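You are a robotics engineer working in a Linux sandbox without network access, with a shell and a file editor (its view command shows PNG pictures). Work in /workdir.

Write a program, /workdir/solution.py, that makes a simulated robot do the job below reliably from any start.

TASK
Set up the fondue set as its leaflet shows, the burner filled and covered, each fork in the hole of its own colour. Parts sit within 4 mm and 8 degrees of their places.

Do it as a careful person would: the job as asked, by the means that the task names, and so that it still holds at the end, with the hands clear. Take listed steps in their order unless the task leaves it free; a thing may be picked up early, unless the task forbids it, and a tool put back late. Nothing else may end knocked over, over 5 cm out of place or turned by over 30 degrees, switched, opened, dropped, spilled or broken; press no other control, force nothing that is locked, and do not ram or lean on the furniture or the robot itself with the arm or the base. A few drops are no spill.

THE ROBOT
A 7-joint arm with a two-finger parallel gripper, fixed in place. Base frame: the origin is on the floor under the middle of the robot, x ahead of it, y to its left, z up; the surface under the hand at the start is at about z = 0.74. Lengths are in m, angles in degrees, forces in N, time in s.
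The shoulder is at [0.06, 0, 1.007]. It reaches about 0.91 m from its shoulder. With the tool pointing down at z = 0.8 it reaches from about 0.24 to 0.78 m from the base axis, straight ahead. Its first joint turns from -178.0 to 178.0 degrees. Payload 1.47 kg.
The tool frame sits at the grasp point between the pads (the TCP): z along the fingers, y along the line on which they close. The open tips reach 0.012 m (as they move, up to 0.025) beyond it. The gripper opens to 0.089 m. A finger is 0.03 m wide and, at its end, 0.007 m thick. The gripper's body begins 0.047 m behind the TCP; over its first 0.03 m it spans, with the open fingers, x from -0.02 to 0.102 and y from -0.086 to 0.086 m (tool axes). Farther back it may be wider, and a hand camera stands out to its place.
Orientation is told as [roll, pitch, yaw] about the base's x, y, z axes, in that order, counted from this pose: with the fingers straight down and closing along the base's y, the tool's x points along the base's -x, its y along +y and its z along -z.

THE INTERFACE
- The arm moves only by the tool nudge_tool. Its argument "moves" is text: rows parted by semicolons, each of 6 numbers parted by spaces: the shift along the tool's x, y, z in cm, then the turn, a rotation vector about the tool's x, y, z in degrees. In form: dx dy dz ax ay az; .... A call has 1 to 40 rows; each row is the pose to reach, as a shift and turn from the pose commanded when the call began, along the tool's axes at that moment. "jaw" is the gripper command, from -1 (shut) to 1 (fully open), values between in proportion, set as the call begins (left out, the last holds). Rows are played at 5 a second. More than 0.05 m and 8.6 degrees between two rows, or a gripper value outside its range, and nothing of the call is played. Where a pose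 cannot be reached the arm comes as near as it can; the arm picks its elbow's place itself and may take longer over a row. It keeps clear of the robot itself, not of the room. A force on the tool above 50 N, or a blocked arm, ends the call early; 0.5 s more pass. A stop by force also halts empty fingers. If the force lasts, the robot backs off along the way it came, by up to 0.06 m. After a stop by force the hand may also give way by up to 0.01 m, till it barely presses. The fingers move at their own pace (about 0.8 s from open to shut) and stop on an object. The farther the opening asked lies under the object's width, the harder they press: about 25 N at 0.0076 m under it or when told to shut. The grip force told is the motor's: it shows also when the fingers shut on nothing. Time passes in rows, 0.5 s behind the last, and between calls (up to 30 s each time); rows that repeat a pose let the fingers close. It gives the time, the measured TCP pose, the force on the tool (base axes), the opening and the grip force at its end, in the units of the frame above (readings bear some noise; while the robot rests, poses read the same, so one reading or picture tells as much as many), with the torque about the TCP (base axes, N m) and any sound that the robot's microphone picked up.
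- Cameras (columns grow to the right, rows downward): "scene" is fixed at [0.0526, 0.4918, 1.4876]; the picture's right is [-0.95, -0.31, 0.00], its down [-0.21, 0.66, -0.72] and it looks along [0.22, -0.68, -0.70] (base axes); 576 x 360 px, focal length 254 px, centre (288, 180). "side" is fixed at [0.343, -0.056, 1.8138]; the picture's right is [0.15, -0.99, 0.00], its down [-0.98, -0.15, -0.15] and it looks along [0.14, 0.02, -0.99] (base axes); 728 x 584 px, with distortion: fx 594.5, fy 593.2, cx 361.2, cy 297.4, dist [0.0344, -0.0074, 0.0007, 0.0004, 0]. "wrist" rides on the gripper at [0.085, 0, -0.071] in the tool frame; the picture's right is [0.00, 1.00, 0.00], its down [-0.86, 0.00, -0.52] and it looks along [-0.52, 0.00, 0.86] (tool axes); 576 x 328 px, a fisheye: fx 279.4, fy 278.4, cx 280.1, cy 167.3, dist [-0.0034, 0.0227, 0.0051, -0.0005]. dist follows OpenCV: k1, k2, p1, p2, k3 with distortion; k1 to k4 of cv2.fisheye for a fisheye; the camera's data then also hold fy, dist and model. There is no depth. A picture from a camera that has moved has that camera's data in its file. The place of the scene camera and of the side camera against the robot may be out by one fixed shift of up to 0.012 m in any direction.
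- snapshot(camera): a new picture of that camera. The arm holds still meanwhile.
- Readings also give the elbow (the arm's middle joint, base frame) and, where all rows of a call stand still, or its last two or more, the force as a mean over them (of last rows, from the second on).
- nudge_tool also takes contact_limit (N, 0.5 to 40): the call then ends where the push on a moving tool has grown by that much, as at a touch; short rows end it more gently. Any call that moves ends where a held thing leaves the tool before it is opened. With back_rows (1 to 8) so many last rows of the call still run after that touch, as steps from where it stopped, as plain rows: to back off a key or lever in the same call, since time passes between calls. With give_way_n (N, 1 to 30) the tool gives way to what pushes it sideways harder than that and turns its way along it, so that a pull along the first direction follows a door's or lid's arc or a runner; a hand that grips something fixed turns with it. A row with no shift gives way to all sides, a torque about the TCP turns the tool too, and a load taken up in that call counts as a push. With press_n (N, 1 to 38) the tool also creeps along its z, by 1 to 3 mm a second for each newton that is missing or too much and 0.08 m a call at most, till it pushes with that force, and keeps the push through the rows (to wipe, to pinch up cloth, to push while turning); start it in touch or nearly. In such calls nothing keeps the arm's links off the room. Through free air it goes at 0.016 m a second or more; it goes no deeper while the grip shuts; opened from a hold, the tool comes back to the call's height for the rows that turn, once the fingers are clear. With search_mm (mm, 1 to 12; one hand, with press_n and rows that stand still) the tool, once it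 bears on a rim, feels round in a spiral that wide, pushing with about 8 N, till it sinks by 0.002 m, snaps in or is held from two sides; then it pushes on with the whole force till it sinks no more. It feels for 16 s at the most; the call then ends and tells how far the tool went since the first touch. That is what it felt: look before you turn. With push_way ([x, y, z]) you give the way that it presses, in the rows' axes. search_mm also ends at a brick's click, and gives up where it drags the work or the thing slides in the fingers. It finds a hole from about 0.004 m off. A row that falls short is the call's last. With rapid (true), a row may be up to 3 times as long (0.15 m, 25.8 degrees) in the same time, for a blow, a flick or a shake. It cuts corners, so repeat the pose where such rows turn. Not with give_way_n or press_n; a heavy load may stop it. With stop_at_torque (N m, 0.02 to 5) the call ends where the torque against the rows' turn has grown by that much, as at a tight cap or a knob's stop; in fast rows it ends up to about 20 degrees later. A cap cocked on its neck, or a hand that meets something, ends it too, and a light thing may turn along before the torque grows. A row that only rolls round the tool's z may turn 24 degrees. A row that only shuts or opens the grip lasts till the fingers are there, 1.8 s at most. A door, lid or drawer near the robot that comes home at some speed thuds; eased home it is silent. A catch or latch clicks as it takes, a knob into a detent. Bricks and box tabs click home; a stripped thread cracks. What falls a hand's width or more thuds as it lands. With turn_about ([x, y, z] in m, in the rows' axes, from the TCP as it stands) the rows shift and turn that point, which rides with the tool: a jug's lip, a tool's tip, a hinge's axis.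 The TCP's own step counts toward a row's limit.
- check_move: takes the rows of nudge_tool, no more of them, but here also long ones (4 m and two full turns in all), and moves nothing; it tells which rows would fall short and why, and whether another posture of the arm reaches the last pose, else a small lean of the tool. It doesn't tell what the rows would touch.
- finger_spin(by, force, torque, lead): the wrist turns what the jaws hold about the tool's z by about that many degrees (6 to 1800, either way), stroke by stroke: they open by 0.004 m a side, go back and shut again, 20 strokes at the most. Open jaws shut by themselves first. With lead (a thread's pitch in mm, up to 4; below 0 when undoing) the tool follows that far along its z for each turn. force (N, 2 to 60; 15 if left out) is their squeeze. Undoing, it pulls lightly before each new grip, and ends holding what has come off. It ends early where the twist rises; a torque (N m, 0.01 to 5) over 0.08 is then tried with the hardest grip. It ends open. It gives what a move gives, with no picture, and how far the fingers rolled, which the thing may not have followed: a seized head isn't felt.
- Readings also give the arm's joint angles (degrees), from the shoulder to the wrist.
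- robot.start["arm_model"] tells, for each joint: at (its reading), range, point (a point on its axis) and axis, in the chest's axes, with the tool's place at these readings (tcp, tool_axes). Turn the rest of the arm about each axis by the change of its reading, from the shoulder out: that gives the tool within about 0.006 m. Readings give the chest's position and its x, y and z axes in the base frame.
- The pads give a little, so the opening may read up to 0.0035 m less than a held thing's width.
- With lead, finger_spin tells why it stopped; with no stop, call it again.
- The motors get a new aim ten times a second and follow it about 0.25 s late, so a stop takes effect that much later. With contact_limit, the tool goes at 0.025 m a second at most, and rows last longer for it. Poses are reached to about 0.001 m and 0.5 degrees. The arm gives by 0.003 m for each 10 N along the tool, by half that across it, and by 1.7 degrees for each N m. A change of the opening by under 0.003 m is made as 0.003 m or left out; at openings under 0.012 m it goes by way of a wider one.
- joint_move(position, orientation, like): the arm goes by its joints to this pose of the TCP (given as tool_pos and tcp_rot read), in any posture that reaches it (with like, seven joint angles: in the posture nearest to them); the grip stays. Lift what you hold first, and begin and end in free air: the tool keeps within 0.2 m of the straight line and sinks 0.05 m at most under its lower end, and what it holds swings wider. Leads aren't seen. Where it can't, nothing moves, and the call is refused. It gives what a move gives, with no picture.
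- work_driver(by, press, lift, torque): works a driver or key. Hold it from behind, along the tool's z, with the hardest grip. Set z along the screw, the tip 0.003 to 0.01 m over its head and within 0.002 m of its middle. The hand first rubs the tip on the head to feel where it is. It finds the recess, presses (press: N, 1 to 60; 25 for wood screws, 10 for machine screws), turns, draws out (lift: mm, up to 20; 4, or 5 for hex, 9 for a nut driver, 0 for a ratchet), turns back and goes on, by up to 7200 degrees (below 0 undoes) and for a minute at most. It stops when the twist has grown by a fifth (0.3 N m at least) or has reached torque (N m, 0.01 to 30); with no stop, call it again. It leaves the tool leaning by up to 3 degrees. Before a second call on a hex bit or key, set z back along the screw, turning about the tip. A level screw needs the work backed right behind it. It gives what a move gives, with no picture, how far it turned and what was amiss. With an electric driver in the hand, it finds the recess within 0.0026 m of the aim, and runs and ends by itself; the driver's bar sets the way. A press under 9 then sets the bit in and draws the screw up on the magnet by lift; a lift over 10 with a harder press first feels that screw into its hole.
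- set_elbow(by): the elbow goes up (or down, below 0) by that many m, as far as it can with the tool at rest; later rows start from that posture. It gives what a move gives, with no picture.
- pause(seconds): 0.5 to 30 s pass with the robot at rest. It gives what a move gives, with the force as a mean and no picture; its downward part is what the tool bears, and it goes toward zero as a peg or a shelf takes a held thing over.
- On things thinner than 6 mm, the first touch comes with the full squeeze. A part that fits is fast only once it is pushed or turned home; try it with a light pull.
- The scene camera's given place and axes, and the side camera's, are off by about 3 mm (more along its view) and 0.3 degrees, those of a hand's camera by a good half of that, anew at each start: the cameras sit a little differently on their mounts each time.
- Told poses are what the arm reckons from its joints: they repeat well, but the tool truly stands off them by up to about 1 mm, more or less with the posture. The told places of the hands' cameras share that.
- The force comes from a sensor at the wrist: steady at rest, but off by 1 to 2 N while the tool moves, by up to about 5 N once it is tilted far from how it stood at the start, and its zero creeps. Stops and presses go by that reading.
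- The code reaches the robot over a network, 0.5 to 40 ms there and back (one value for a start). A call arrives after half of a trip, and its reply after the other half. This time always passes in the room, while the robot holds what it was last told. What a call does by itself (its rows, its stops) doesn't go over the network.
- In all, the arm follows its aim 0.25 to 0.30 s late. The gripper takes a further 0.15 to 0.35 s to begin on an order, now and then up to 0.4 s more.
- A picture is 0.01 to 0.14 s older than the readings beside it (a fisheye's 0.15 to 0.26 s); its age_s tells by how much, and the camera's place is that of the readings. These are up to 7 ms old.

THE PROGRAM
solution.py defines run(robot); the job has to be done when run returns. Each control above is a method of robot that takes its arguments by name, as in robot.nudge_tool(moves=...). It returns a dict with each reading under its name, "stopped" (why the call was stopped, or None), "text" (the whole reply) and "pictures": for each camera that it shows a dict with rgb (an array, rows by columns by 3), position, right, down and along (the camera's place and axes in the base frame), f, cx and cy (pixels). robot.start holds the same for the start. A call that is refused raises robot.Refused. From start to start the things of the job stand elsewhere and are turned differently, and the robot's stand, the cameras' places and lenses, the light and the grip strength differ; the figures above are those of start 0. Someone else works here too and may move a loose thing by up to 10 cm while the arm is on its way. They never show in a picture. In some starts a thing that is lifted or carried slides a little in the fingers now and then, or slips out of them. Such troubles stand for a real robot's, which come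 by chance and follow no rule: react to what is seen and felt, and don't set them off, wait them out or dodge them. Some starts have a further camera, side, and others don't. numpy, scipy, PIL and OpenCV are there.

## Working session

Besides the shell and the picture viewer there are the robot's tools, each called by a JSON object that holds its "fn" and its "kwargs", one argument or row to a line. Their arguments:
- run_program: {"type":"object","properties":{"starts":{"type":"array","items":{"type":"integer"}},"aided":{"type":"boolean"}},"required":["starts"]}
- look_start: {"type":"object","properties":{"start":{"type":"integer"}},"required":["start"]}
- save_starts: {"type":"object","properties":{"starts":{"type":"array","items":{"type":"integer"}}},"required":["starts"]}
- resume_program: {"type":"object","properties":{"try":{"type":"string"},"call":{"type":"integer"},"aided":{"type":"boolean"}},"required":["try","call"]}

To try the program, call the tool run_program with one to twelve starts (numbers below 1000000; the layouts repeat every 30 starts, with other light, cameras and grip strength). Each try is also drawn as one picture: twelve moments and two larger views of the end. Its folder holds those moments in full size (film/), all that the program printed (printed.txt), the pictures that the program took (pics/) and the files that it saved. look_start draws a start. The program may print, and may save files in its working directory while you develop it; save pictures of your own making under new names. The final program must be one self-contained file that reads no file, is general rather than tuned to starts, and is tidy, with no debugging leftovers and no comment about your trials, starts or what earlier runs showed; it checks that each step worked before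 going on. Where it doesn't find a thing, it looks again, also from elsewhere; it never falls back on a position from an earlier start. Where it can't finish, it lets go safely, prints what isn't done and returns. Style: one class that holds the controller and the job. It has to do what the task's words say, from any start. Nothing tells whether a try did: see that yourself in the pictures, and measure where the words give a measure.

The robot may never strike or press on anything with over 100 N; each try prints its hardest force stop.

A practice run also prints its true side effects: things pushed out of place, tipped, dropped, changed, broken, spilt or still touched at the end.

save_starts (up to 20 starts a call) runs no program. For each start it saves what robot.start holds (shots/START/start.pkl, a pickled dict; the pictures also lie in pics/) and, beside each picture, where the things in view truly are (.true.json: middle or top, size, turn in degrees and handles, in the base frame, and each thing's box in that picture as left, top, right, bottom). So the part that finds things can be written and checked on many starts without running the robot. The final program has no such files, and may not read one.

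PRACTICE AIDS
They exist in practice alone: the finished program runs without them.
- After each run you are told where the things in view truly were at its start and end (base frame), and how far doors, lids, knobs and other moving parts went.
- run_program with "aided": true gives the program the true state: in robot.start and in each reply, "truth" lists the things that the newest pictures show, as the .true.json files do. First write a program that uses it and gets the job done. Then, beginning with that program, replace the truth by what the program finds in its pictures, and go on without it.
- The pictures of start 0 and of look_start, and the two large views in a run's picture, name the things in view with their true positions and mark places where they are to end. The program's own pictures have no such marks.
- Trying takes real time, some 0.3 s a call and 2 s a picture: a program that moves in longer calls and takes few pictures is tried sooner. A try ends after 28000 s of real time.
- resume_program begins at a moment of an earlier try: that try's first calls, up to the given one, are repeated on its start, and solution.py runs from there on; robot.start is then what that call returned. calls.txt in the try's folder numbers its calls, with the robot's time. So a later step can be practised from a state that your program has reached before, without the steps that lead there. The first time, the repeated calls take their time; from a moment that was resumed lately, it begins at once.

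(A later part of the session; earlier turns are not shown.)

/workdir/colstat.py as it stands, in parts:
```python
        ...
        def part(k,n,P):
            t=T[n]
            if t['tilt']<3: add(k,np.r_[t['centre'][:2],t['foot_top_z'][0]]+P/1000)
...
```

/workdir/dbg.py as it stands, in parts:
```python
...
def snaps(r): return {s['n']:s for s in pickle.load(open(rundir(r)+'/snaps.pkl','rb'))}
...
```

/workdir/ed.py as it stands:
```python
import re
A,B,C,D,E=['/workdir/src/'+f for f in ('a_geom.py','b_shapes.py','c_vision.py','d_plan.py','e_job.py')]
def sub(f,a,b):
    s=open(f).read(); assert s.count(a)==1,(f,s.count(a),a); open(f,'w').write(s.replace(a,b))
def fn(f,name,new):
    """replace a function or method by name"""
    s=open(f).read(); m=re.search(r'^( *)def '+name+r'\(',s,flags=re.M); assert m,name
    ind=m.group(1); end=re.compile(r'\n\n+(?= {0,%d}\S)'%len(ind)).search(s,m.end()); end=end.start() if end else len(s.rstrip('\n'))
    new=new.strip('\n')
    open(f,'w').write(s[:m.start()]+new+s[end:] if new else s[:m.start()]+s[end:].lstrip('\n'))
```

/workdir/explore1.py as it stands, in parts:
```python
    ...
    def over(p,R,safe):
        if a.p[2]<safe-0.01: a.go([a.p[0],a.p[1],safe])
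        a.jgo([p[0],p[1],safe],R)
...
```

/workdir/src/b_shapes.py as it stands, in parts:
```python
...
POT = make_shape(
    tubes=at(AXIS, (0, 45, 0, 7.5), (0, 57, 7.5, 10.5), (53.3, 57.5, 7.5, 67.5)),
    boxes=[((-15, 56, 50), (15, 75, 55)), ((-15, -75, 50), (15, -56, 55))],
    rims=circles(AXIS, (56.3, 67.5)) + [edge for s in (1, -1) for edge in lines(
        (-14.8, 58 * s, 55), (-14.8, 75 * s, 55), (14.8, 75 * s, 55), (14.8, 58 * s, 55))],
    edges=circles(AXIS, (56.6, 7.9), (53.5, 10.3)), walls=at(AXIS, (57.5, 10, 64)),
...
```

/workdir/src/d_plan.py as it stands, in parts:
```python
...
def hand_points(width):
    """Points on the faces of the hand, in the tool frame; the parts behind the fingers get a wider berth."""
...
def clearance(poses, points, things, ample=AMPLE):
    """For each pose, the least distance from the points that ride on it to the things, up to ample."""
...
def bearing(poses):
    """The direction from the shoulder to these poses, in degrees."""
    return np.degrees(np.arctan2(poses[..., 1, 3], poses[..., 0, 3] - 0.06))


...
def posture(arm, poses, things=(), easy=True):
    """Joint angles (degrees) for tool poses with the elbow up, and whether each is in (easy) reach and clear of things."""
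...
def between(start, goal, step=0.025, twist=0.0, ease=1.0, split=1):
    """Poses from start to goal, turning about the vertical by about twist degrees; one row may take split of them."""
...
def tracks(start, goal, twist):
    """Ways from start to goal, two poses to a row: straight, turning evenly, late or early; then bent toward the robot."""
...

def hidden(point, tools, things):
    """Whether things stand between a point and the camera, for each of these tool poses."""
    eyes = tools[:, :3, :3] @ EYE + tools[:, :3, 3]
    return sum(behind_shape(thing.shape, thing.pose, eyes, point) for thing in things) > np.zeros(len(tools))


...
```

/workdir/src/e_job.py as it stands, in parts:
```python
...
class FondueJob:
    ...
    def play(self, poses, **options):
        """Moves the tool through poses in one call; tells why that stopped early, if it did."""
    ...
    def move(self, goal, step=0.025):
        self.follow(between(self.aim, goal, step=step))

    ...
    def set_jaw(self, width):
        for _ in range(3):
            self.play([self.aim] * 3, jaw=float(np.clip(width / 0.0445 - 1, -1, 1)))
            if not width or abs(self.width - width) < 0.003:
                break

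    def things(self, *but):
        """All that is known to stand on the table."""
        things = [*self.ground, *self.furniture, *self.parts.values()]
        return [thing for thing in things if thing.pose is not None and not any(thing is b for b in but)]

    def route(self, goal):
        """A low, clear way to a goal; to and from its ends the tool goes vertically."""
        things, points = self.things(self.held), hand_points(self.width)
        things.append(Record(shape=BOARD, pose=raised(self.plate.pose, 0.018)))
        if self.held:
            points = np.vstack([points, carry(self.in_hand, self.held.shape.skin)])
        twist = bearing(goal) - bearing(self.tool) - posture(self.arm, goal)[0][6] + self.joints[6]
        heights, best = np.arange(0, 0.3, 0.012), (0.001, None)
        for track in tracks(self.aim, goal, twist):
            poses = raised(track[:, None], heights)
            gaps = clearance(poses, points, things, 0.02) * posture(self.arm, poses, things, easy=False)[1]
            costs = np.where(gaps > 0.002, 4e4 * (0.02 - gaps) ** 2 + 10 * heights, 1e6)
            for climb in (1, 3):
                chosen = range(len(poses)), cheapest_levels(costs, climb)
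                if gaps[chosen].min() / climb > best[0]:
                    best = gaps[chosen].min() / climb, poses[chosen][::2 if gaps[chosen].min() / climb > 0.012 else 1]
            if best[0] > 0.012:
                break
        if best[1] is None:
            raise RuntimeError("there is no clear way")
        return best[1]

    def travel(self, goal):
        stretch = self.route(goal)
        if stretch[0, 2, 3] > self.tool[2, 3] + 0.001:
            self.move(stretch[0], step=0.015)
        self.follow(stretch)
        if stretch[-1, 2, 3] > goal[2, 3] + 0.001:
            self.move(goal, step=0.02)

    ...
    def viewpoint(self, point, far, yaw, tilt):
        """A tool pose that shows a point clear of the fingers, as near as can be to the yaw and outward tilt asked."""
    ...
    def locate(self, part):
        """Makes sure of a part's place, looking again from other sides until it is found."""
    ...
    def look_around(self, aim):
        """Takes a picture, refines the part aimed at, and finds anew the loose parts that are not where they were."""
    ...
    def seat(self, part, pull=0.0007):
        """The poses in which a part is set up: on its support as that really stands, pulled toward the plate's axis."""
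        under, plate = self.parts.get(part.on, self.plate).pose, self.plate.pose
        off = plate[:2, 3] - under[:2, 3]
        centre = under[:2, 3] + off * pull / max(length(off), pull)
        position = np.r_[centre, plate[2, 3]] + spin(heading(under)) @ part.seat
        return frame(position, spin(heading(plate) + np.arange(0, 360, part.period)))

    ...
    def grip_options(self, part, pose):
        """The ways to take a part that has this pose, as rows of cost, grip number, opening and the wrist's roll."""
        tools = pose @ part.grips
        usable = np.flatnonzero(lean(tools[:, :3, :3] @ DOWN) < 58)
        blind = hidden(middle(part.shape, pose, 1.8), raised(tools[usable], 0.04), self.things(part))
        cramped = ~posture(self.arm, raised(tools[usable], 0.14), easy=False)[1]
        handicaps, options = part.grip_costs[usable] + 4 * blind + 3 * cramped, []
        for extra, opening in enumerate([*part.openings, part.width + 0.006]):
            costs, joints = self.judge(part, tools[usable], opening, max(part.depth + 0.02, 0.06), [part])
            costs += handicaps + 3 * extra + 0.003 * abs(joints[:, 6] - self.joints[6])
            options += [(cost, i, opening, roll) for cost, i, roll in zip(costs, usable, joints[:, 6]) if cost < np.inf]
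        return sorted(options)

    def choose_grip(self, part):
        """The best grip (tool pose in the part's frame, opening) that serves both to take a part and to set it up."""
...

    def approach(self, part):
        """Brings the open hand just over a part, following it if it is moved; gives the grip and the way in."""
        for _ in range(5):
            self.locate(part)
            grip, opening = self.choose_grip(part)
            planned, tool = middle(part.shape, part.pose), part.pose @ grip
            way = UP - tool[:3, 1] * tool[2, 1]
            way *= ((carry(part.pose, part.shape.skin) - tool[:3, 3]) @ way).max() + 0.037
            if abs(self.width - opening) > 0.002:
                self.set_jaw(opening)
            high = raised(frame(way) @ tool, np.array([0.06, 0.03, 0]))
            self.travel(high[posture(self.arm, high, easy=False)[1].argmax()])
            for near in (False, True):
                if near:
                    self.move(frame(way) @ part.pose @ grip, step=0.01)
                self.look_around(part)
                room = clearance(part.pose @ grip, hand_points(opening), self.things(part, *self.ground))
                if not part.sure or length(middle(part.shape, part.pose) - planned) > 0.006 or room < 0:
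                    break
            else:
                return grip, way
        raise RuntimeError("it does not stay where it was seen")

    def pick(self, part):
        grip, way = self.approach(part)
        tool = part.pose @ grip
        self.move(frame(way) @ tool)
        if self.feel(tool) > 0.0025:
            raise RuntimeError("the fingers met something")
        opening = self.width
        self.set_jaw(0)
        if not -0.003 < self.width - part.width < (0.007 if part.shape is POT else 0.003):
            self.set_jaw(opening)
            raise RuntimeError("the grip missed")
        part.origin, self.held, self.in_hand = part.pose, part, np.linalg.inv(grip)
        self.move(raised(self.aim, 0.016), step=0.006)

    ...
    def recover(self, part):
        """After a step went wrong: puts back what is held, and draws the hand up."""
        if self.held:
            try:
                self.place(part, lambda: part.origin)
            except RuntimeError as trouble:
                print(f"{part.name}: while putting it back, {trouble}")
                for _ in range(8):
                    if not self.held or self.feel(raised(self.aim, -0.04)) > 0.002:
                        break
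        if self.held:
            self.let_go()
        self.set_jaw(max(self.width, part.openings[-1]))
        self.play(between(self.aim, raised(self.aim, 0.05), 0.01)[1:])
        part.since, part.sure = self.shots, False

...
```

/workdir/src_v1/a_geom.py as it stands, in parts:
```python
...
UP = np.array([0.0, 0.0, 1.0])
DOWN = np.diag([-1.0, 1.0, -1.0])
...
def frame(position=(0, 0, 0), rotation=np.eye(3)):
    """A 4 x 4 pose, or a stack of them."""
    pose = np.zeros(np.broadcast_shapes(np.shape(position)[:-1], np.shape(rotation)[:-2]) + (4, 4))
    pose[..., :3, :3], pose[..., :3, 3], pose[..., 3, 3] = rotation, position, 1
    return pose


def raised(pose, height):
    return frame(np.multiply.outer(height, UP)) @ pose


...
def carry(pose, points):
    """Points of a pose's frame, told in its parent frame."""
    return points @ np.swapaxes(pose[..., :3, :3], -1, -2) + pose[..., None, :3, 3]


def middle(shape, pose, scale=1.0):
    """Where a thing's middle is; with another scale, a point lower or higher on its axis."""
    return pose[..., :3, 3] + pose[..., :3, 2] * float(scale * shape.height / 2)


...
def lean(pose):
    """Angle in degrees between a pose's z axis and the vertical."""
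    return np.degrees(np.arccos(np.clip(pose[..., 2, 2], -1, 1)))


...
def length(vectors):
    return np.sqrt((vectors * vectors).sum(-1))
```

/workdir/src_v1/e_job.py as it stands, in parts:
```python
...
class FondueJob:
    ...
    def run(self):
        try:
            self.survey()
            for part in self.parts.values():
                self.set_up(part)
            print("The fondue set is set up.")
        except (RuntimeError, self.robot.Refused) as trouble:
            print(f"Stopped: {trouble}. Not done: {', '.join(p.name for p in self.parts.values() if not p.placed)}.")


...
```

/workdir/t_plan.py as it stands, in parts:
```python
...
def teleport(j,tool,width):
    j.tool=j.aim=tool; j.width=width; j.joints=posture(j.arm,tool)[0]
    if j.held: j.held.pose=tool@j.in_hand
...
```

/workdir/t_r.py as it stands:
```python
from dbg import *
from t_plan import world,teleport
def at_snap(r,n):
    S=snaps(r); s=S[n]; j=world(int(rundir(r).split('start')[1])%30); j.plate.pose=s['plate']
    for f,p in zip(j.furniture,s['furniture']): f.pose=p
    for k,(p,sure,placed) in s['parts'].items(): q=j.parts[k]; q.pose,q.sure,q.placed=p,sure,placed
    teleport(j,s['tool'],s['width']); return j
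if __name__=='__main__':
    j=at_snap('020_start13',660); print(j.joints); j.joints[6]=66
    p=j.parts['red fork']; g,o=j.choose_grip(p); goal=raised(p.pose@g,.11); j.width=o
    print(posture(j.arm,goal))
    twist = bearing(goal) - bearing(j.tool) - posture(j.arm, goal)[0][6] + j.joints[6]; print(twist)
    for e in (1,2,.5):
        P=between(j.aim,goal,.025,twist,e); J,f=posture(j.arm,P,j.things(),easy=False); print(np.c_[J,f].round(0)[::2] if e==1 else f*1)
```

{"fn": "run_program", "kwargs": {
  "starts": [30,31,32,34,36,41],
  "aided": true
}}

```text
start 30: the program ran to its end; ended at 882 s after 520 calls; force stops 0; side effects: none; picture: runs/026_start30/film.png
truly, at the start (base frame, m): burner cup middle [0.488, -0.315, 0.764], turned 2.0 degrees; fuel gel insert middle [0.565, -0.322, 0.767], turned 10.0 degrees; brass burner collar middle [0.643, -0.298, 0.764], turned 68.0 degrees; snuffer middle [0.448, -0.141, 0.764], turned -27.0 degrees; iron leg middle [0.48, 0.275, 0.805], turned -90.0 degrees; iron leg middle [0.48, 0.225, 0.805], turned -90.0 degrees; iron leg middle [0.48, 0.175, 0.805], turned -90.0 degrees; iron pot ring middle [0.59, 0.21, 0.758], turned -90.0 degrees; fondue pot middle [0.711, 0.366, 0.785], turned -172.0 degrees; fork ring middle [0.704, 0.12, 0.765], turned -90.0 degrees; red fondue fork middle [0.73, -0.17, 0.821], turned -90.0 degrees; yellow fondue fork middle [0.68, -0.215, 0.821], turned -90.0 degrees; green fondue fork middle [0.68, -0.125, 0.821], turned -90.0 degrees; blue fondue fork middle [0.73, -0.215, 0.821], turned -90.0 degrees; white fondue fork middle [0.68, -0.17, 0.821], turned -90.0 degrees; purple fondue fork middle [0.73, -0.125, 0.821], turned -90.0 degrees
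truly, at the end (base frame, m): burner cup middle [0.55, 0.01, 0.773], turned 45.0 degrees; fuel gel insert middle [0.55, 0.01, 0.78], turned 39.0 degrees; brass burner collar middle [0.549, 0.009, 0.79], turned 143.0 degrees; snuffer middle [0.55, 0.01, 0.809], turned -11.0 degrees; iron leg middle [0.516, 0.071, 0.812], turned -120.0 degrees; iron leg middle [0.515, -0.051, 0.812], turned -135.0 degrees; iron leg middle [0.62, 0.01, 0.812], turned -120.0 degrees; iron pot ring middle [0.56, 0.01, 0.857], turned -90.0 degrees; fondue pot middle [0.551, 0.008, 0.889], turned 90.0 degrees; fork ring middle [0.551, 0.009, 0.929], turned -90.0 degrees; red fondue fork middle [0.551, -0.03, 0.934], turned -90.0 degrees; yellow fondue fork middle [0.585, -0.01, 0.934], turned -90.0 degrees; green fondue fork middle [0.584, 0.029, 0.934], turned -91.0 degrees; blue fondue fork middle [0.551, 0.049, 0.934], turned -90.0 degrees; white fondue fork middle [0.517, 0.029, 0.934], turned -90.0 degrees; purple fondue fork middle [0.517, -0.01, 0.934], turned -90.0 degrees
snuffer: the grip missed
pot: it slipped out of the fingers
fork ring: it slipped out of the fingers
The fondue set is set up.
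worst 2.2 
calls 518 pics 93 t 881.5 cpu 126 MB 334

start 31: the program ran to its end; ended at 424 s after 254 calls; force stops 0; side effects: none; picture: runs/026_start31/film.png
truly, at the start (base frame, m): burner cup middle [0.756, 0.077, 0.764], turned 165.0 degrees; fuel gel insert middle [0.745, -0.209, 0.767], turned 137.0 degrees; brass burner collar middle [0.487, -0.095, 0.764], turned 89.0 degrees; snuffer middle [0.623, -0.184, 0.764], turned -84.0 degrees; iron leg middle [0.48, 0.375, 0.805], turned -90.0 degrees; iron leg middle [0.48, 0.325, 0.805], turned -90.0 degrees; iron leg middle [0.48, 0.275, 0.805], turned -90.0 degrees; iron pot ring middle [0.59, 0.31, 0.758], turned -90.0 degrees; fondue pot middle [0.706, 0.487, 0.782], turned 27.0 degrees; fork ring middle [0.704, 0.22, 0.765], turned -90.0 degrees; red fondue fork middle [0.73, -0.07, 0.821], turned -90.0 degrees; yellow fondue fork middle [0.68, -0.115, 0.821], turned -90.0 degrees; green fondue fork middle [0.68, -0.025, 0.821], turned -90.0 degrees; blue fondue fork middle [0.73, -0.115, 0.821], turned -90.0 degrees; white fondue fork middle [0.68, -0.07, 0.821], turned -90.0 degrees; purple fondue fork middle [0.73, -0.025, 0.821], turned -90.0 degrees
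truly, at the end (base frame, m): burner cup middle [0.55, 0.11, 0.773], turned 150.0 degrees; fuel gel insert middle [0.55, 0.11, 0.78], turned 165.0 degrees; brass burner collar middle [0.551, 0.11, 0.79], turned 119.0 degrees; snuffer middle [0.551, 0.11, 0.809], turned -68.0 degrees; iron leg middle [0.515, 0.171, 0.812], turned -120.0 degrees; iron leg middle [0.515, 0.049, 0.812], turned -135.0 degrees; iron leg middle [0.619, 0.11, 0.812], turned -135.0 degrees; iron pot ring middle [0.56, 0.11, 0.857], turned -90.0 degrees; fondue pot middle [0.698, 0.501, 0.78], turned 34.0 degrees; fork ring middle [0.704, 0.22, 0.765], turned -90.0 degrees; red fondue fork middle [0.73, -0.07, 0.821], turned -90.0 degrees; yellow fondue fork middle [0.68, -0.115, 0.821], turned -90.0 degrees; green fondue fork middle [0.68, -0.025, 0.821], turned -90.0 degrees; blue fondue fork middle [0.73, -0.115, 0.821], turned -90.0 degrees; white fondue fork middle [0.68, -0.07, 0.821], turned -90.0 degrees; purple fondue fork middle [0.73, -0.025, 0.821], turned -90.0 degrees
pot: it slipped out of the fingers
pot: there is no clear way
pot: there is no clear way
pot: there is no clear way
pot: there is no clear way
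pot: there is no clear way
Stopped: pot: it could not be set up. Not done: pot, fork ring, blue fork, white fork, green fork, purple fork, yellow fork, red fork.
worst 432.0 pot [ 148.  391. -109.] t10 y56; fork ring [ 154.  110. -164.] t0 y0; blue fork [ 180. -264. -113.] t0 y0; white fork [ 164. -200. -113.] t0 y0; green fork [  96. -155. -113.] t0 y0; purple fork [ 214. -115. -113.] t0 y0; yellow fork [  96. -205. -113.] t0 y0; red fork [ 180. -141. -113.] t0 y0
calls 252 pics 44 t 424.0 cpu 92 MB 318

start 32: the program ran to its end; ended at 854 s after 499 calls; force stops 0; side effects: none; picture: runs/026_start32/film.png
truly, at the start (base frame, m): burner cup middle [0.499, -0.031, 0.764], turned -124.0 degrees; fuel gel insert middle [0.475, -0.104, 0.767], turned -105.0 degrees; brass burner collar middle [0.721, 0.084, 0.764], turned -170.0 degrees; snuffer middle [0.613, -0.168, 0.764], turned 115.0 degrees; iron leg middle [0.48, 0.425, 0.805], turned -90.0 degrees; iron leg middle [0.48, 0.375, 0.805], turned -90.0 degrees; iron leg middle [0.48, 0.325, 0.805], turned -90.0 degrees; iron pot ring middle [0.59, 0.36, 0.758], turned -90.0 degrees; fondue pot middle [0.702, 0.438, 0.785], turned -90.0 degrees; fork ring middle [0.704, 0.27, 0.765], turned -90.0 degrees; red fondue fork middle [0.73, -0.02, 0.821], turned -90.0 degrees; yellow fondue fork middle [0.68, -0.065, 0.821], turned -90.0 degrees; green fondue fork middle [0.68, 0.025, 0.821], turned -90.0 degrees; blue fondue fork middle [0.73, -0.065, 0.821], turned -90.0 degrees; white fondue fork middle [0.68, -0.02, 0.821], turned -90.0 degrees; purple fondue fork middle [0.73, 0.025, 0.821], turned -90.0 degrees
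truly, at the end (base frame, m): burner cup middle [0.55, 0.16, 0.773], turned -91.0 degrees; fuel gel insert middle [0.55, 0.16, 0.78], turned -75.0 degrees; brass burner collar middle [0.55, 0.16, 0.79], turned 170.0 degrees; snuffer middle [0.55, 0.16, 0.809], turned 146.0 degrees; iron leg middle [0.515, 0.099, 0.812], turned -135.0 degrees; iron leg middle [0.515, 0.221, 0.812], turned -120.0 degrees; iron leg middle [0.619, 0.16, 0.812], turned -136.0 degrees; iron pot ring middle [0.56, 0.161, 0.857], turned -89.0 degrees; fondue pot middle [0.551, 0.161, 0.889], turned -93.0 degrees; fork ring middle [0.55, 0.161, 0.929], turned -90.0 degrees; red fondue fork middle [0.55, 0.121, 0.934], turned -89.0 degrees; yellow fondue fork middle [0.584, 0.141, 0.934], turned -90.0 degrees; green fondue fork middle [0.584, 0.18, 0.934], turned -90.0 degrees; blue fondue fork middle [0.55, 0.2, 0.934], turned -90.0 degrees; white fondue fork middle [0.516, 0.18, 0.934], turned -90.0 degrees; purple fondue fork middle [0.516, 0.141, 0.934], turned -90.0 degrees
burner cup: it slipped out of the fingers
leg 1: it slipped out of the fingers
fork ring: it slipped out of the fingers
The fondue set is set up.
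worst 1.4 
calls 497 pics 88 t 853.4 cpu 118 MB 318

start 34: the program ran to its end; ended at 731 s after 433 calls; force stops 0; side effects: none; picture: runs/026_start34/film.png
truly, at the start (base frame, m): burner cup middle [0.742, 0.089, 0.764], turned -35.0 degrees; fuel gel insert middle [0.478, -0.061, 0.767], turned -25.0 degrees; brass burner collar middle [0.594, -0.212, 0.764], turned 85.0 degrees; snuffer middle [0.599, -0.056, 0.764], turned -112.0 degrees; iron leg middle [0.48, 0.375, 0.805], turned -90.0 degrees; iron leg middle [0.48, 0.325, 0.805], turned -90.0 degrees; iron leg middle [0.48, 0.275, 0.805], turned -90.0 degrees; iron pot ring middle [0.59, 0.31, 0.758], turned -90.0 degrees; fondue pot middle [0.702, 0.388, 0.785], turned -90.0 degrees; fork ring middle [0.704, 0.22, 0.765], turned -90.0 degrees; red fondue fork middle [0.73, -0.07, 0.821], turned -90.0 degrees; yellow fondue fork middle [0.68, -0.115, 0.821], turned -90.0 degrees; green fondue fork middle [0.68, -0.025, 0.821], turned -90.0 degrees; blue fondue fork middle [0.73, -0.115, 0.821], turned -90.0 degrees; white fondue fork middle [0.68, -0.07, 0.821], turned -90.0 degrees; purple fondue fork middle [0.73, -0.025, 0.821], turned -90.0 degrees
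truly, at the end (base frame, m): burner cup middle [0.55, 0.11, 0.773], turned -50.0 degrees; brass burner collar middle [0.55, 0.11, 0.79], turned 115.0 degrees; snuffer middle [0.55, 0.111, 0.809], turned -67.0 degrees; iron leg middle [0.515, 0.171, 0.812], turned -120.0 degrees; iron leg middle [0.515, 0.049, 0.812], turned -135.0 degrees; iron leg middle [0.62, 0.11, 0.812], turned -120.0 degrees; iron pot ring middle [0.56, 0.11, 0.857], turned -90.0 degrees; fondue pot middle [0.55, 0.11, 0.889], turned -91.0 degrees; fork ring middle [0.55, 0.11, 0.929], turned -90.0 degrees; red fondue fork middle [0.551, 0.072, 0.934], turned -90.0 degrees; yellow fondue fork middle [0.585, 0.09, 0.934], turned -90.0 degrees; green fondue fork middle [0.584, 0.129, 0.934], turned -90.0 degrees; blue fondue fork middle [0.549, 0.149, 0.934], turned -90.0 degrees; white fondue fork middle [0.516, 0.129, 0.934], turned -90.0 degrees; purple fondue fork middle [0.516, 0.09, 0.934], turned -90.0 degrees; fondue stand foot middle [0.55, 0.11, 0.762], turned -90.0 degrees
The fondue set is set up.
worst 1.6 
calls 431 pics 75 t 730.6 cpu 99 MB 319

start 36: the program ran to its end; ended at 763 s after 446 calls; force stops 0; side effects: none; picture: runs/026_start36/film.png
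truly, at the start (base frame, m): burner cup middle [0.453, -0.087, 0.764], turned -117.0 degrees; fuel gel insert middle [0.517, -0.24, 0.767], turned 52.0 degrees; brass burner collar middle [0.699, 0.058, 0.764], turned -42.0 degrees; snuffer middle [0.565, -0.133, 0.764], turned -108.0 degrees; iron leg middle [0.48, 0.325, 0.805], turned -90.0 degrees; iron leg middle [0.48, 0.275, 0.805], turned -90.0 degrees; iron leg middle [0.48, 0.225, 0.805], turned -90.0 degrees; iron pot ring middle [0.59, 0.26, 0.758], turned -90.0 degrees; fondue pot middle [0.763, 0.387, 0.785], turned -120.0 degrees; fork ring middle [0.704, 0.17, 0.765], turned -90.0 degrees; red fondue fork middle [0.73, -0.12, 0.821], turned -90.0 degrees; yellow fondue fork middle [0.68, -0.165, 0.821], turned -90.0 degrees; green fondue fork middle [0.68, -0.075, 0.821], turned -90.0 degrees; blue fondue fork middle [0.73, -0.165, 0.821], turned -90.0 degrees; white fondue fork middle [0.68, -0.12, 0.821], turned -90.0 degrees; purple fondue fork middle [0.73, -0.075, 0.821], turned -90.0 degrees
truly, at the end (base frame, m): burner cup middle [0.55, 0.06, 0.773], turned -102.0 degrees; fuel gel insert middle [0.549, 0.061, 0.78], turned 84.0 degrees; brass burner collar middle [0.549, 0.06, 0.79], turned -43.0 degrees; snuffer middle [0.55, 0.06, 0.809], turned -93.0 degrees; iron leg middle [0.515, 0.121, 0.812], turned -120.0 degrees; iron leg middle [0.515, -0.001, 0.812], turned -135.0 degrees; iron leg middle [0.619, 0.06, 0.812], turned -105.0 degrees; iron pot ring middle [0.56, 0.06, 0.857], turned -90.0 degrees; fondue pot middle [0.55, 0.061, 0.889], turned -89.0 degrees; fork ring middle [0.551, 0.061, 0.929], turned -90.0 degrees; red fondue fork middle [0.55, 0.022, 0.934], turned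 -90.0 degrees; yellow fondue fork middle [0.584, 0.041, 0.934], turned -90.0 degrees; green fondue fork middle [0.584, 0.08, 0.934], turned -89.0 degrees; blue fondue fork middle [0.55, 0.1, 0.934], turned -90.0 degrees; white fondue fork middle [0.517, 0.08, 0.934], turned -90.0 degrees; purple fondue fork middle [0.516, 0.041, 0.934], turned -90.0 degrees
The fondue set is set up.
worst 1.4 
calls 444 pics 79 t 762.9 cpu 100 MB 317

start 41: the program ran to its end; ended at 819 s after 491 calls; force stops 0; side effects: none; picture: runs/026_start41/film.png
truly, at the start (base frame, m): burner cup middle [0.689, -0.269, 0.764], turned 4.0 degrees; fuel gel insert middle [0.557, -0.299, 0.767], turned 158.0 degrees; brass burner collar middle [0.511, -0.188, 0.764], turned 33.0 degrees; snuffer middle [0.462, -0.299, 0.764], turned -58.0 degrees; iron leg middle [0.48, 0.275, 0.805], turned -90.0 degrees; iron leg middle [0.48, 0.225, 0.805], turned -90.0 degrees; iron leg middle [0.48, 0.175, 0.805], turned -90.0 degrees; iron pot ring middle [0.59, 0.21, 0.758], turned -90.0 degrees; fondue pot middle [0.764, 0.358, 0.785], turned 96.0 degrees; fork ring middle [0.704, 0.12, 0.765], turned -90.0 degrees; red fondue fork middle [0.73, -0.17, 0.821], turned -90.0 degrees; yellow fondue fork middle [0.68, -0.215, 0.821], turned -90.0 degrees; green fondue fork middle [0.68, -0.125, 0.821], turned -90.0 degrees; blue fondue fork middle [0.73, -0.215, 0.821], turned -90.0 degrees; white fondue fork middle [0.68, -0.17, 0.821], turned -90.0 degrees; purple fondue fork middle [0.73, -0.125, 0.821], turned -90.0 degrees
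truly, at the end (base frame, m): burner cup middle [0.55, 0.01, 0.773], turned 18.0 degrees; fuel gel insert middle [0.55, 0.011, 0.78], turned -169.0 degrees; brass burner collar middle [0.55, 0.01, 0.79], turned 48.0 degrees; snuffer middle [0.551, 0.01, 0.809], turned -13.0 degrees; iron leg middle [0.515, 0.071, 0.812], turned -118.0 degrees; iron leg middle [0.515, -0.051, 0.812], turned -135.0 degrees; iron leg middle [0.62, 0.01, 0.812], turned -120.0 degrees; iron pot ring middle [0.559, 0.01, 0.857], turned -90.0 degrees; fondue pot middle [0.55, 0.01, 0.889], turned 93.0 degrees; fork ring middle [0.551, 0.01, 0.929], turned -90.0 degrees; red fondue fork middle [0.55, -0.029, 0.934], turned -90.0 degrees; yellow fondue fork middle [0.585, -0.011, 0.934], turned -90.0 degrees; green fondue fork middle [0.585, 0.029, 0.934], turned -91.0 degrees; blue fondue fork middle [0.551, 0.049, 0.934], turned -90.0 degrees; white fondue fork middle [0.517, 0.029, 0.934], turned -90.0 degrees; purple fondue fork middle [0.516, -0.01, 0.934], turned -90.0 degrees
leg 3: it slipped out of the fingers
pot: it does not sit in its place
The fondue set is set up.
worst 1.8 
calls 489 pics 87 t 818.4 cpu 115 MB 317
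```

```bash
cd /workdir; grep -A62 "^set_up pot \.\.\." runs/026_start31/events.txt | grep -v "^recover\|^pick" | cut -c1-165 | head -50
```

```text
set_up pot ...
 choose_grip pot [706.2 487.7 782.7] l12 h119 ERR [0.2 0.7 0.7] tilt 13 yaw 27 pitch 30 open 24  1.4s
   #229 t383 nudge 3 {'jaw': -0.452} [563.4  59.  952.5] [  -1.6    2.2 -166. ] w23.2 F [ 0.7 -0.2  0.2] J3 21 J7 -7 
   #230 t388 nudge 19  [648.1 508.3 891.3] [   3.8   18.2 -104. ] w23.2 F [ 0.5 -0.3 -0.3] J3 30 J7 -30 
   #231 t389 nudge 2  [647.9 508.3 891.3] [   3.8   18.2 -104. ] w23.2 F [ 0.5 -0.3 -0.2] J3 30 J7 -30 
   #232 snap
 look_around pot [706.  487.9 783.1] l12 h117 ERR [-0.   0.9  1.1] tilt 13 yaw 27  e0.55 e0.72 0.52 0.4s
   #233 t390 nudge 3  [649.3 509.7 863.2] [   2.6   18.1 -106.6] w23.2 F [ 0.5 -0.3 -0.1] J3 29 J7 -28 
   #234 t391 nudge 2  [649.2 509.6 862.9] [   2.6   18.1 -106.6] w23.2 F [ 0.4 -0.2 -0.2] J3 29 J7 -28 
   #235 snap
 look_around pot [705.9 488.1 782.2] l11 h117 ERR [-0.1  1.1  0.2] tilt 13 yaw 27  e0.69 e0.72 0.54 0.5s
   #236 t393 nudge 1  [650.1 510.3 861.7] [   2.2   18.7 -107.2] w23.2 F [ 0.5 -0.4 -0.1] J3 29 J7 -28 
   #237 t401 nudge 39 {'contact_limit': 4} [652.9 508.9 812.2] [   2.2   18.7 -107.2] w23.2 F [ 0.4 -0.1 -0.1] J3 28 J7 -28 
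 feel  left 0.6  0.0s
   #238 t403 nudge 3 {'jaw': -1.0} [653.5 508.9 812.6] [   2.7   18.7 -107.2] w7.2 F [ 0.8 -1.5  0.7] J3 28 J7 -28 
   #239 t404 nudge 3  [652.1 509.3 825.4] [   1.8   18.5 -107.4] w7.2 F [-0.3 -0.3 -4.9] J3 28 J7 -28 
 pick pot [704.2 488.1 794.9] l12 h117 ERR [-1.8  1.1 12.9] tilt 13 yaw 27   2.5s
place pot ...
   #240 t405 nudge 3  [652.8 508.9 865.1] [   2.3   18.8 -107.2] w0.0 F [ 0.5 -0.2  0.2] J3 29 J7 -28 stopped in row 3: the held thing left the tool; the commanded p
 place !! it slipped out of the fingers []
   #241 t407 nudge 3 {'jaw': -0.631} [652.8 508.9 865.1] [   2.3   18.7 -107.2] w16.0 F [ 0.4 -0.2  0.1] J3 29 J7 -28 
   #242 t409 nudge 6  [652.6 508.5 915.9] [   2.3   18.7 -107.2] w16.0 F [ 0.1 -0.1 -0.2] J3 28 J7 -30 
 recover pot [705.2 487.9 835.1] l11 h117 ERR [-0.8  0.9 53.1] tilt 13 yaw 27   0.0s
 pick !! there is no clear way []
   #243 t411 nudge 3 {'jaw': -0.631} [652.4 508.7 915.1] [   2.3   18.7 -107.2] w16.0 F [ 0.4 -0.1 -0.1] J3 28 J7 -30 
   #244 t412 nudge 6  [651.9 507.8 927.8] [   2.4   18.9 -107.2] w16.0 F [ 0.3 -0.1 -0.2] J3 27 J7 -31 
 recover pot [705.2 487.9 835.1] l11 h117 ERR [-0.8  0.9 53.1] tilt 13 yaw 27   0.0s
 pick !! there is no clear way []
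   #245 t414 nudge 3 {'jaw': -0.631} [651.9 507.8 927.7] [   2.4   18.8 -107.2] w16.0 F [ 0.4 -0.2 -0.1] J3 27 J7 -31 
   #246 t415 nudge 6  [650.9 507.3 936.5] [   2.5   19.  -107.2] w16.0 F [ 0.4 -0.2 -0.1] J3 25 J7 -31 
 recover pot [705.2 487.9 835.1] l11 h117 ERR [-0.8  0.9 53.1] tilt 13 yaw 27   0.0s
 pick !! there is no clear way []
   #247 t417 nudge 3 {'jaw': -0.631} [650.8 507.5 936.5] [   2.5   19.  -107.2] w16.0 F [ 0.4 -0.1 -0.1] J3 25 J7 -31 
   #248 t418 nudge 6  [650.5 506.6 944.2] [   2.6   19.2 -107.2] w16.0 F [ 0.4 -0.2 -0.1] J3 24 J7 -31 
 recover pot [705.2 487.9 835.1] l11 h117 ERR [-0.8  0.9 53.1] tilt 13 yaw 27   0.0s
 pick !! there is no clear way []
   #249 t420 nudge 3 {'jaw': -0.631} [650.3 506.7 944.3] [   2.6   19.2 -107.2] w16.0 F [ 0.4 -0.1  0. ] J3 24 J7 -31 
   #250 t421 nudge 6  [649.  505.3 952.7] [   2.6   19.2 -107.2] w16.0 F [0.4 0.  0. ] J3 24 J7 -31 
 recover pot [705.2 487.9 835.1] l11 h117 ERR [-0.8  0.9 53.1] tilt 13 yaw 27   0.0s
 pick !! there is no clear way []
   #251 t423 nudge 3 {'jaw': -0.631} [649.  505.2 952.4] [   2.5   19.2 -107.2] w16.0 F [ 0.3 -0.1 -0.1] J3 24 J7 -31 
   #252 t424 nudge 5  [646.9 503.4 961.3] [   2.5   19.1 -107.2] w16.0 F [ 0.2 -0.1 -0.1] J3 24 J7 -31 
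 recover pot [705.2 487.9 835.1] l11 h117 ERR [-0.8  0.9 53.1] tilt 13 yaw 27   0.0s
 set_up !! pot: it could not be set up []
```

```bash
cd /workdir && grep -A19 "^set_up snuffer" runs/026_start30/events.txt | cut -c1-165; echo; grep -A48 "^set_up pot \.\.\." runs/026_start41/events.txt | cut -c1-190 | tail -32; echo; for s in 30 32 41 ; do grep -B3 -E "(place|pick) !! it slipped" runs/026_start$s/events.txt | cut -c1-150; done
```

```text
set_up snuffer ...
pick snuffer ...
 choose_grip snuffer [ 447.5 -141.9  764.1] l1 h-0 ERR [-0.5 -0.9  0.1] tilt 0 yaw -27 pitch 0 open 36  0.8s
   #141 t247 nudge 3 {'jaw': -0.202} [549.9   9.6 893.9] [ -0.2  -0.8 179.6] w35.3 F [ 0.4 -0.5  0.2] J3 4 J7 2 
   #142 t250 nudge 8  [ 447.4 -141.1  873.5] [  0.2  -0.1 164.8] w35.3 F [ 0.3 -0.3  0.3] J3 -7 J7 -4 
   #143 t251 nudge 2  [ 447.7 -140.7  873.4] [  0.3  -0.2 164.9] w35.3 F [ 0.4 -0.1  0.2] J3 -7 J7 -4 
   #144 snap
 look_around snuffer [ 448.  -141.5  764.1] l1 h0 ERR [-0.  -0.5  0.1] tilt 0 yaw -27  e0.73 e0.82 0.81 0.2s
   #145 t253 nudge 7  [ 448.3 -141.2  812.9] [  0.2  -0.2 164.9] w35.3 F [ 0.4 -0.4  0.3] J3 -7 J7 -5 
   #146 t254 nudge 2  [ 448.2 -141.7  813.3] [  0.2  -0.2 164.9] w35.3 F [ 0.4 -0.4  0.5] J3 -7 J7 -5 
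   #147 snap
 look_around snuffer [ 447.8 -141.5  764.1] l1 h-0 ERR [-0.2 -0.5  0.1] tilt 0 yaw -27  e0.69 e0.70 0.64 0.2s
   #148 t255 nudge 1  [ 448.3 -141.6  813.3] [  0.7  -0.3 164.9] w35.3 F [ 0.5 -0.4  0.5] J3 -7 J7 -4 
   #149 t260 nudge 24 {'contact_limit': 4} [ 448.1 -141.3  789.5] [  0.7  -0.4 164.9] w35.3 F [ 0.5 -0.2  0.2] J3 -7 J7 -5 
 feel  left 0.4  0.0s
   #150 t262 nudge 3 {'jaw': -1.0} [ 448.1 -141.3  789.6] [  0.7  -0.4 164.9] w0.0 F [ 0.3 -0.4  0.2] J3 -7 J7 -5 
   #151 t264 nudge 3 {'jaw': -0.207} [ 448.1 -141.3  789.6] [  0.7  -0.4 164.9] w34.7 F [ 0.5 -0.3  0.3] J3 -7 J7 -5 
 pick !! the grip missed []
recover snuffer ...
   #152 t265 nudge 3 {'jaw': -0.22} [ 448.1 -141.3  789.6] [  0.7  -0.4 164.9] w34.7 F [ 0.6 -0.3  0.2] J3 -7 J7 -5 

place pot ...
   #265 t442 nudge 2  [729.8 401.9 859.1] [  -0.7   21.3 -144.8] w6.9 F [ 0.1 -0.2 -7.2] J3 14 J7 -0 
   #266 t446 nudge 17  [519.6  56.7 946.7] [  -0.2   20.  -150.1] w8.1 F [ 0.2 -0.2 -7. ] J3 12 J7 -39 
   #267 t447 nudge 2  [520.2  56.3 946.5] [  -0.2   20.  -150.1] w8.1 F [ 0.4 -0.2 -7.2] J3 12 J7 -40 
   #268 snap
   #269 t448 nudge 1  [520.4  55.9 958.1] [  -0.3   20.  -150.1] w7.5 F [ 0.3 -0.4 -7.5] J3 12 J7 -39 
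   #270 t449 nudge 5  [470.  -30.2 961.2] [  -0.3   20.  -150.1] w8.1 F [ 0.2 -0.7 -7. ] J3 6 J7 -54 
   #271 t450 nudge 2  [470.5 -29.9 961.3] [  -0.2   20.  -150.1] w8.1 F [ 0.3 -0.8 -7. ] J3 6 J7 -54 
   #272 snap
 gauge pot [496.5 -75.2 920.5] l5 h1 ERR [-0.5  0.8 -2.5] tilt 6 yaw 85 in hand [-26.8  49.9  69.2] e0.30 [-6.4 -5.3  6.2]5 q0.66 e0.32 [-6.4 -5.3  6.2]5 q0.65 0.8s
   #273 t452 nudge 5  [522.5  56.9 951.7] [   4.7   22.5 -149.5] w8.1 F [ 0.  -0.7 -6.9] J3 18 J7 -37 
   #274 t453 nudge 1  [522.2  57.4 951.4] [   4.7   22.4 -149.5] w8.1 F [ 0.2 -0.5 -7.4] J3 18 J7 -37 
   #275 t454 nudge 3  [522.   57.  940.3] [   4.6   22.4 -149.5] w8.1 F [ 0.1 -0.2 -7.1] J3 18 J7 -38 
   #276 t459 nudge 21 {'contact_limit': 4} [522.4  57.7 923.3] [   4.5   22.1 -150. ] w7.5 F [ 0.1 -0.8 -5.2] J3 18 J7 -37 stopped in row 21: the force on the tool changed by as much as was 
 feel  left 4.0  0.0s
   #277 t460 nudge 1  [522.7  57.3 923.4] [   4.4   22.3 -149.5] w7.5 F [-0.6  0.1 -6. ] J3 18 J7 -38 
 place pot [550.7   9.8 886.7] l0 h0 ERR [ 53.7  85.8 -36.3] tilt 6 yaw 85   1.1s
 centre pot [550.7   9.8 886.7] l0 h0 ERR [ 53.7  85.8 -36.3] tilt 6 yaw 85   0.0s
let_go  ...
   #278 t461 nudge 3 {'jaw': -0.631} [522.6  56.6 923.7] [   4.7   22.6 -149.4] w16.5 F [ 0.1 -0.4 -0.1] J3 18 J7 -38 
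   #279 t463 nudge 5  [522.3  56.8 960.6] [   4.7   22.6 -149.5] w16.5 F [-0.2 -0.3  0. ] J3 17 J7 -37 
 let_go    0.0s
   #280 t464 nudge 3  [ 522.3   56.5 1010.6] [   4.7   22.6 -149.5] w16.5 F [ 0.1 -0.8 -0.3] J3 16 J7 -35 
   #281 t465 nudge 2  [ 522.2   56.7 1010.6] [   4.7   22.6 -149.5] w16.5 F [ 0.1 -0.6 -0.4] J3 16 J7 -35 
   #282 snap
   #283 t469 nudge 17  [ 548.3   15.  1023.8] [  0.   -0.2 110. ] w16.5 F [-0.1 -0.2 -0.4] J3 28 J7 73 
   #284 t470 nudge 2  [ 548.2   15.2 1023.9] [  0.   -0.1 110.1] w16.5 F [-0.2 -0.4 -0.8] J3 28 J7 72 
   #285 snap
 check !! it does not sit in its place [0.55, 'e0.73', 0.54, 'e0.72']
recover pot ...
   #286 t472 nudge 3 {'jaw': -0.629} [ 548.2   15.2 1023.9] [  0.   -0.1 110.1] w16.5 F [ 0.  -0.4 -0.4] J3 28 J7 72 
   #287 t473 nudge 6  [ 548.2   15.4 1073.7] [  0.   -0.1 110.1] w16.5 F [ 0.3 -0.9 -0.7] J3 28 J7 72 

 pick pot [711.2 364.4 801.6] l1 h97 ERR [ 0.2 -1.6 16.6] tilt 0 yaw -172   2.2s
place pot ...
   #291 t483 nudge 2  [678.3 320.7 860.4] [ -2.1   0.5 141.5] w0.0 F [ 0.3 -0.5 -0.1] J3 2 J7 66 
 place !! it slipped out of the fingers []
--
 pick fork ring [704.8 119.7 781.5] l0 h0 ERR [ 0.8 -0.3 16.5] tilt 0 yaw -90   1.3s
place fork ring ...
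   #333 t562 nudge 2  [703.8 119.5 829.7] [   0.    0. -180.] w25.5 F [ 0.8 -0.4  0.3] J3 9 J7 14 stopped in row 2: the held thing left the tool; the 
 place !! it slipped out of the fingers []
place burner cup ...
   #42 t93 nudge 2  [498.4 -31.3 821. ] [   0.    -0.3 -165.1] w49.6 F [ 0.   0.6 -0.8] J3 23 J7 -15 
   #43 t95 nudge 8  [538.8 122.7 827.8] [   0.    -0.2 -152.9] w2.4 F [ 0.2  0.5 -0.4] J3 28 J7 -4 stopped in row 7: the held thing left the tool; the
 place !! it slipped out of the fingers []
--
 pick leg 1 [480.2 324.7 821.5] l0 h0 ERR [ 0.2 -0.3 16.5] tilt 0 yaw -90   1.4s
place leg 1 ...
   #164 t285 nudge 2  [479.7 325.6 881.9] [   0.2   -0.3 -134.8] w0.0 F [ 0.1  0.7 -0.2] J3 30 J7 1 stopped in row 2: the held thing left the tool; th
 place !! it slipped out of the fingers []
--
place fork ring ...
   #307 t519 nudge 2  [703.1 269.8 829.3] [   0.1   -0.1 -179.9] w36.8 F [ 0.1  0.6 -1.3] J3 14 J7 28 
   #308 t521 nudge 11  [655.8 235.9 959.2] [  -0.1    0.2 -179.9] w0.0 F [0.1 0.7 0.2] J3 15 J7 26 stopped in row 4: the held thing left the tool; the
 place !! it slipped out of the fingers []
 pick leg 3 [479.9 275.  821.1] l0 h0 ERR [-0.1  0.  16.1] tilt 0 yaw -90   1.4s
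place leg 3 ...
   #196 t330 nudge 2  [480.2 274.9 882. ] [  -0.2    0.1 -134.9] w0.0 F [ 0.1 -0.6 -0.2] J3 22 J7 -8 stopped in row 2: the held thing left the tool; t
 place !! it slipped out of the fingers []
```

```bash
cd /workdir && export OMP_NUM_THREADS=1 && cat > t_w.py <<'E'
from t_r import *
S=snaps('024_start14'); n=max(k for k in S if k<234); j=at_snap('024_start14',n); j.parts['pot ring'].pose=j.seat(j.parts['pot ring'])[0]; j.joints[6]=-21
p=j.parts['pot']; g,o=j.choose_grip(p); tool=p.pose@g
way = UP - tool[:3, 1] * tool[2, 1]; way *= ((carry(p.pose, p.shape.skin) - tool[:3, 3]) @ way).max() + 0.037
high = raised(frame(way) @ tool, np.array([0.06, 0.03, 0])); print(posture(j.arm,high,easy=False),posture(j.arm,tool)); goal=high[posture(j.arm, high, easy=False)[1].argmax()]
twist = bearing(goal) - bearing(j.tool) - posture(j.arm, goal)[0][6] + j.joints[6]; print(twist)
for T in tracks(j.aim,goal,twist):
    J,f=posture(j.arm,T,j.things(),easy=False); print(''.join(str(int(x)) for x in f))
E
python t_w.py
```

```text
(array([[ 19.4525,  72.0172,   0.    ,  16.3199,  25.3557,  81.828 , -40.5248],
       [ 19.6902,  71.1801,   0.    ,  22.4509,  25.9478,  76.954 , -42.6976],
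       [ 19.9314,  69.764 ,   0.    ,  29.6394,  26.6011,  71.9097, -45.1189]]), array([False, False, False])) (array([ 20.9929,  65.9126,   0.    ,  43.1322,  28.3343,  62.8888, -48.9407]), array(True))
51.1551433229327
1111111111111111111111111111111111100
111111111111111111111111111111111111100
111111111111111111111111111111111111100
111111111111111111111111111111111111100
11111111111111111111111111111111111111111111110
```

```bash
cd /workdir && cat runs/020_start22/printed.txt | head -8 | cut -c1-120; grep -n "TEST" runs/020_start22/events.txt; grep -h -v "^The fondue\|^worst\|^calls" runs/0[12]*/printed.txt | cut -c1-70 | sort | uniq -c | sort -rn | head -30
```

```text
snuffer: it slipped out of the fingers
green fork: it does not go in
green fork: while putting it back, it does not go in
green fork: there is no room to grip it
green fork: there is no room to grip it
green fork: there is no room to grip it
green fork: there is no room to grip it
green fork: there is no room to grip it
      6 red fork: there is no clear way
      6 pot: there is no clear way
      5 pot: there is no room to grip it
      5 green fork: there is no room to grip it
      5 fuel gel: there is no clear way
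      5 blue fork: there is no clear way
      4 leg 3: there is no room to grip it
      4 leg 1: the leg 1 was not found
      4 collar: it slipped out of the fingers
      4 burner cup: it slipped out of the fingers
      3 pot: it slipped out of the fingers
      3 fork ring: it slipped out of the fingers
      3 fork ring: it does not sit in its place
      2 leg 3: it slipped out of the fingers
      2 leg 1: it slipped out of the fingers
      1 yellow fork: while putting it back, there is no clear way
      1 yellow fork: it does not go in
      1 snuffer: the grip missed
      1 snuffer: it slipped out of the fingers
      1 pot: it does not sit in its place
      1 pot ring: it slipped out of the fingers
      1 green fork: while putting it back, it does not go in
      1 green fork: it does not go in
      1 fork ring: the fingers met something
      1 blue fork: it does not go in
      1 ['stopped', 'text', 'taken', 'truth', 'pictures'] taken
      1 [ 380.3  -73.9 1075.4] [ 84.92  -0.58 -71.25]
      1 [ 376.9  -77.3 1075.7] [ 85.15  -0.72 -71.1 ]
      1 [ 373.4  -79.8 1075.8] [ 85.23  -0.7  -71.35] | [ 373.4  -79.8 1075.8]
      1 [ 364.6  -50.5 1065.1] [ 85.31  -0.63 -71.25]
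```

```bash
cd /workdir && cat > e5.py <<'E'
from ed import *
sub(D,'''def hidden(point''','''def over(thing, pose, tools):
    """Tool poses just clear of a thing that has this pose, from which the open fingers slide straight to these grips."""
    ways = UP - tools[..., :3, 1] * tools[..., 2:3, 1]
    tops = ((carry(pose, thing.shape.skin) - tools[..., None, :3, 3]) * ways[..., None, :]).sum(-1).max(-1)
    return frame(ways * (tops[..., None] + 0.037)) @ tools


def hidden(point''')
sub(E,'''        usable = np.flatnonzero(lean(tools[:, :3, :3] @ DOWN) < 58)
''','''        usable = np.flatnonzero(lean(tools[:, :3, :3] @ DOWN) < 58)
        usable = usable[posture(self.arm, over(part, pose, tools[usable]), easy=False)[1]]
''')
fn(E,'approach','''
    def approach(self, part):
        """Brings the open hand just over a part, following it if it is moved; gives the grip."""
        for _ in range(5):
            self.locate(part)
            grip, opening = self.choose_grip(part)
            planned = middle(part.shape, part.pose)
            if abs(self.width - opening) > 0.002:
                self.set_jaw(opening)
            high = raised(over(part, part.pose, part.pose @ grip), np.array([0.06, 0.03, 0]))
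            self.travel(high[posture(self.arm, high, easy=False)[1].argmax()])
            for near in (False, True):
                if near:
                    self.move(over(part, part.pose, part.pose @ grip), step=0.01)
                self.look_around(part)
                room = clearance(part.pose @ grip, hand_points(opening), self.things(part, *self.ground))
                if not part.sure or length(middle(part.shape, part.pose) - planned) > 0.006 or room < 0:
                    break
            else:
                return grip
        raise RuntimeError("it does not stay where it was seen")
''')
sub(E,'''        grip, way = self.approach(part)
        tool = part.pose @ grip
        self.move(frame(way) @ tool)
''','''        grip = self.approach(part)
        tool = part.pose @ grip
        self.move(over(part, part.pose, tool))
''')
sub(E,'''            gaps = clearance(poses, points, things, 0.02) * posture(self.arm, poses, things, easy=False)[1]
''','''            reached = posture(self.arm, poses, things, easy=False)[1]
            reached[:6, 0] = True
            gaps = clearance(poses, points, things, 0.02) * reached
''')
sub(E,'''        self.play(between(self.aim, raised(self.aim, 0.05), 0.01)[1:])
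''','''        if clearance(self.tool, hand_points(self.width), self.things()) < 0.025:
            self.play(between(self.aim, raised(self.aim, 0.05), 0.01)[1:])
''')
sub(E,'''            except RuntimeError as trouble:
                print(f"{part.name}: {trouble}")''','''            except (RuntimeError, self.robot.Refused) as trouble:
                print(f"{part.name}: {trouble}")''')
E
python e5.py; grep -n "" runs/026_start31/calls.txt | sed -n 240,243p | cut -c1-100; cat > t_w.py <<'E'
from t_r import *
S=snaps('026_start31'); j=at_snap('026_start31',235); p=j.parts['pot']
for z in (915.9,961):
    T=frame([.6526,.5085,z/1000],Rotation.from_euler('xyz',[2.3,18.7,-107.2],degrees=True).as_matrix()@DOWN); teleport(j,T,.016); j.joints[6]=-30
    p.pose=raised(S[235]['parts']['pot'][0],.05)
    for yaw,far in ((180,.28),(90,.28),(270,.34)):
        try: g=j.viewpoint(middle(POT,p.pose),far,yaw,0); r=j.route(g); print(z,yaw,g[:3,3]*1000,len(r))
        except RuntimeError as e: print(z,yaw,e)
E
OMP_NUM_THREADS=1 python t_w.py
```

```text
240:240 405.1 s nudge_tool
241:241 406.9 s nudge_tool
242:242 409.0 s nudge_tool
243:243 410.9 s nudge_tool
915.9 180 [ 669.2587  448.2742 1016.21  ] 13
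915.9 90 [ 654.5237  433.2787 1008.6409] 29
915.9 270 [ 605.3397  449.3271 1057.6347] 8
961 180 [ 669.2587  448.2742 1016.21  ] 13
961 90 [ 654.5237  433.2787 1008.6409] 29
961 270 [ 605.3397  449.3271 1057.6347] 6
```

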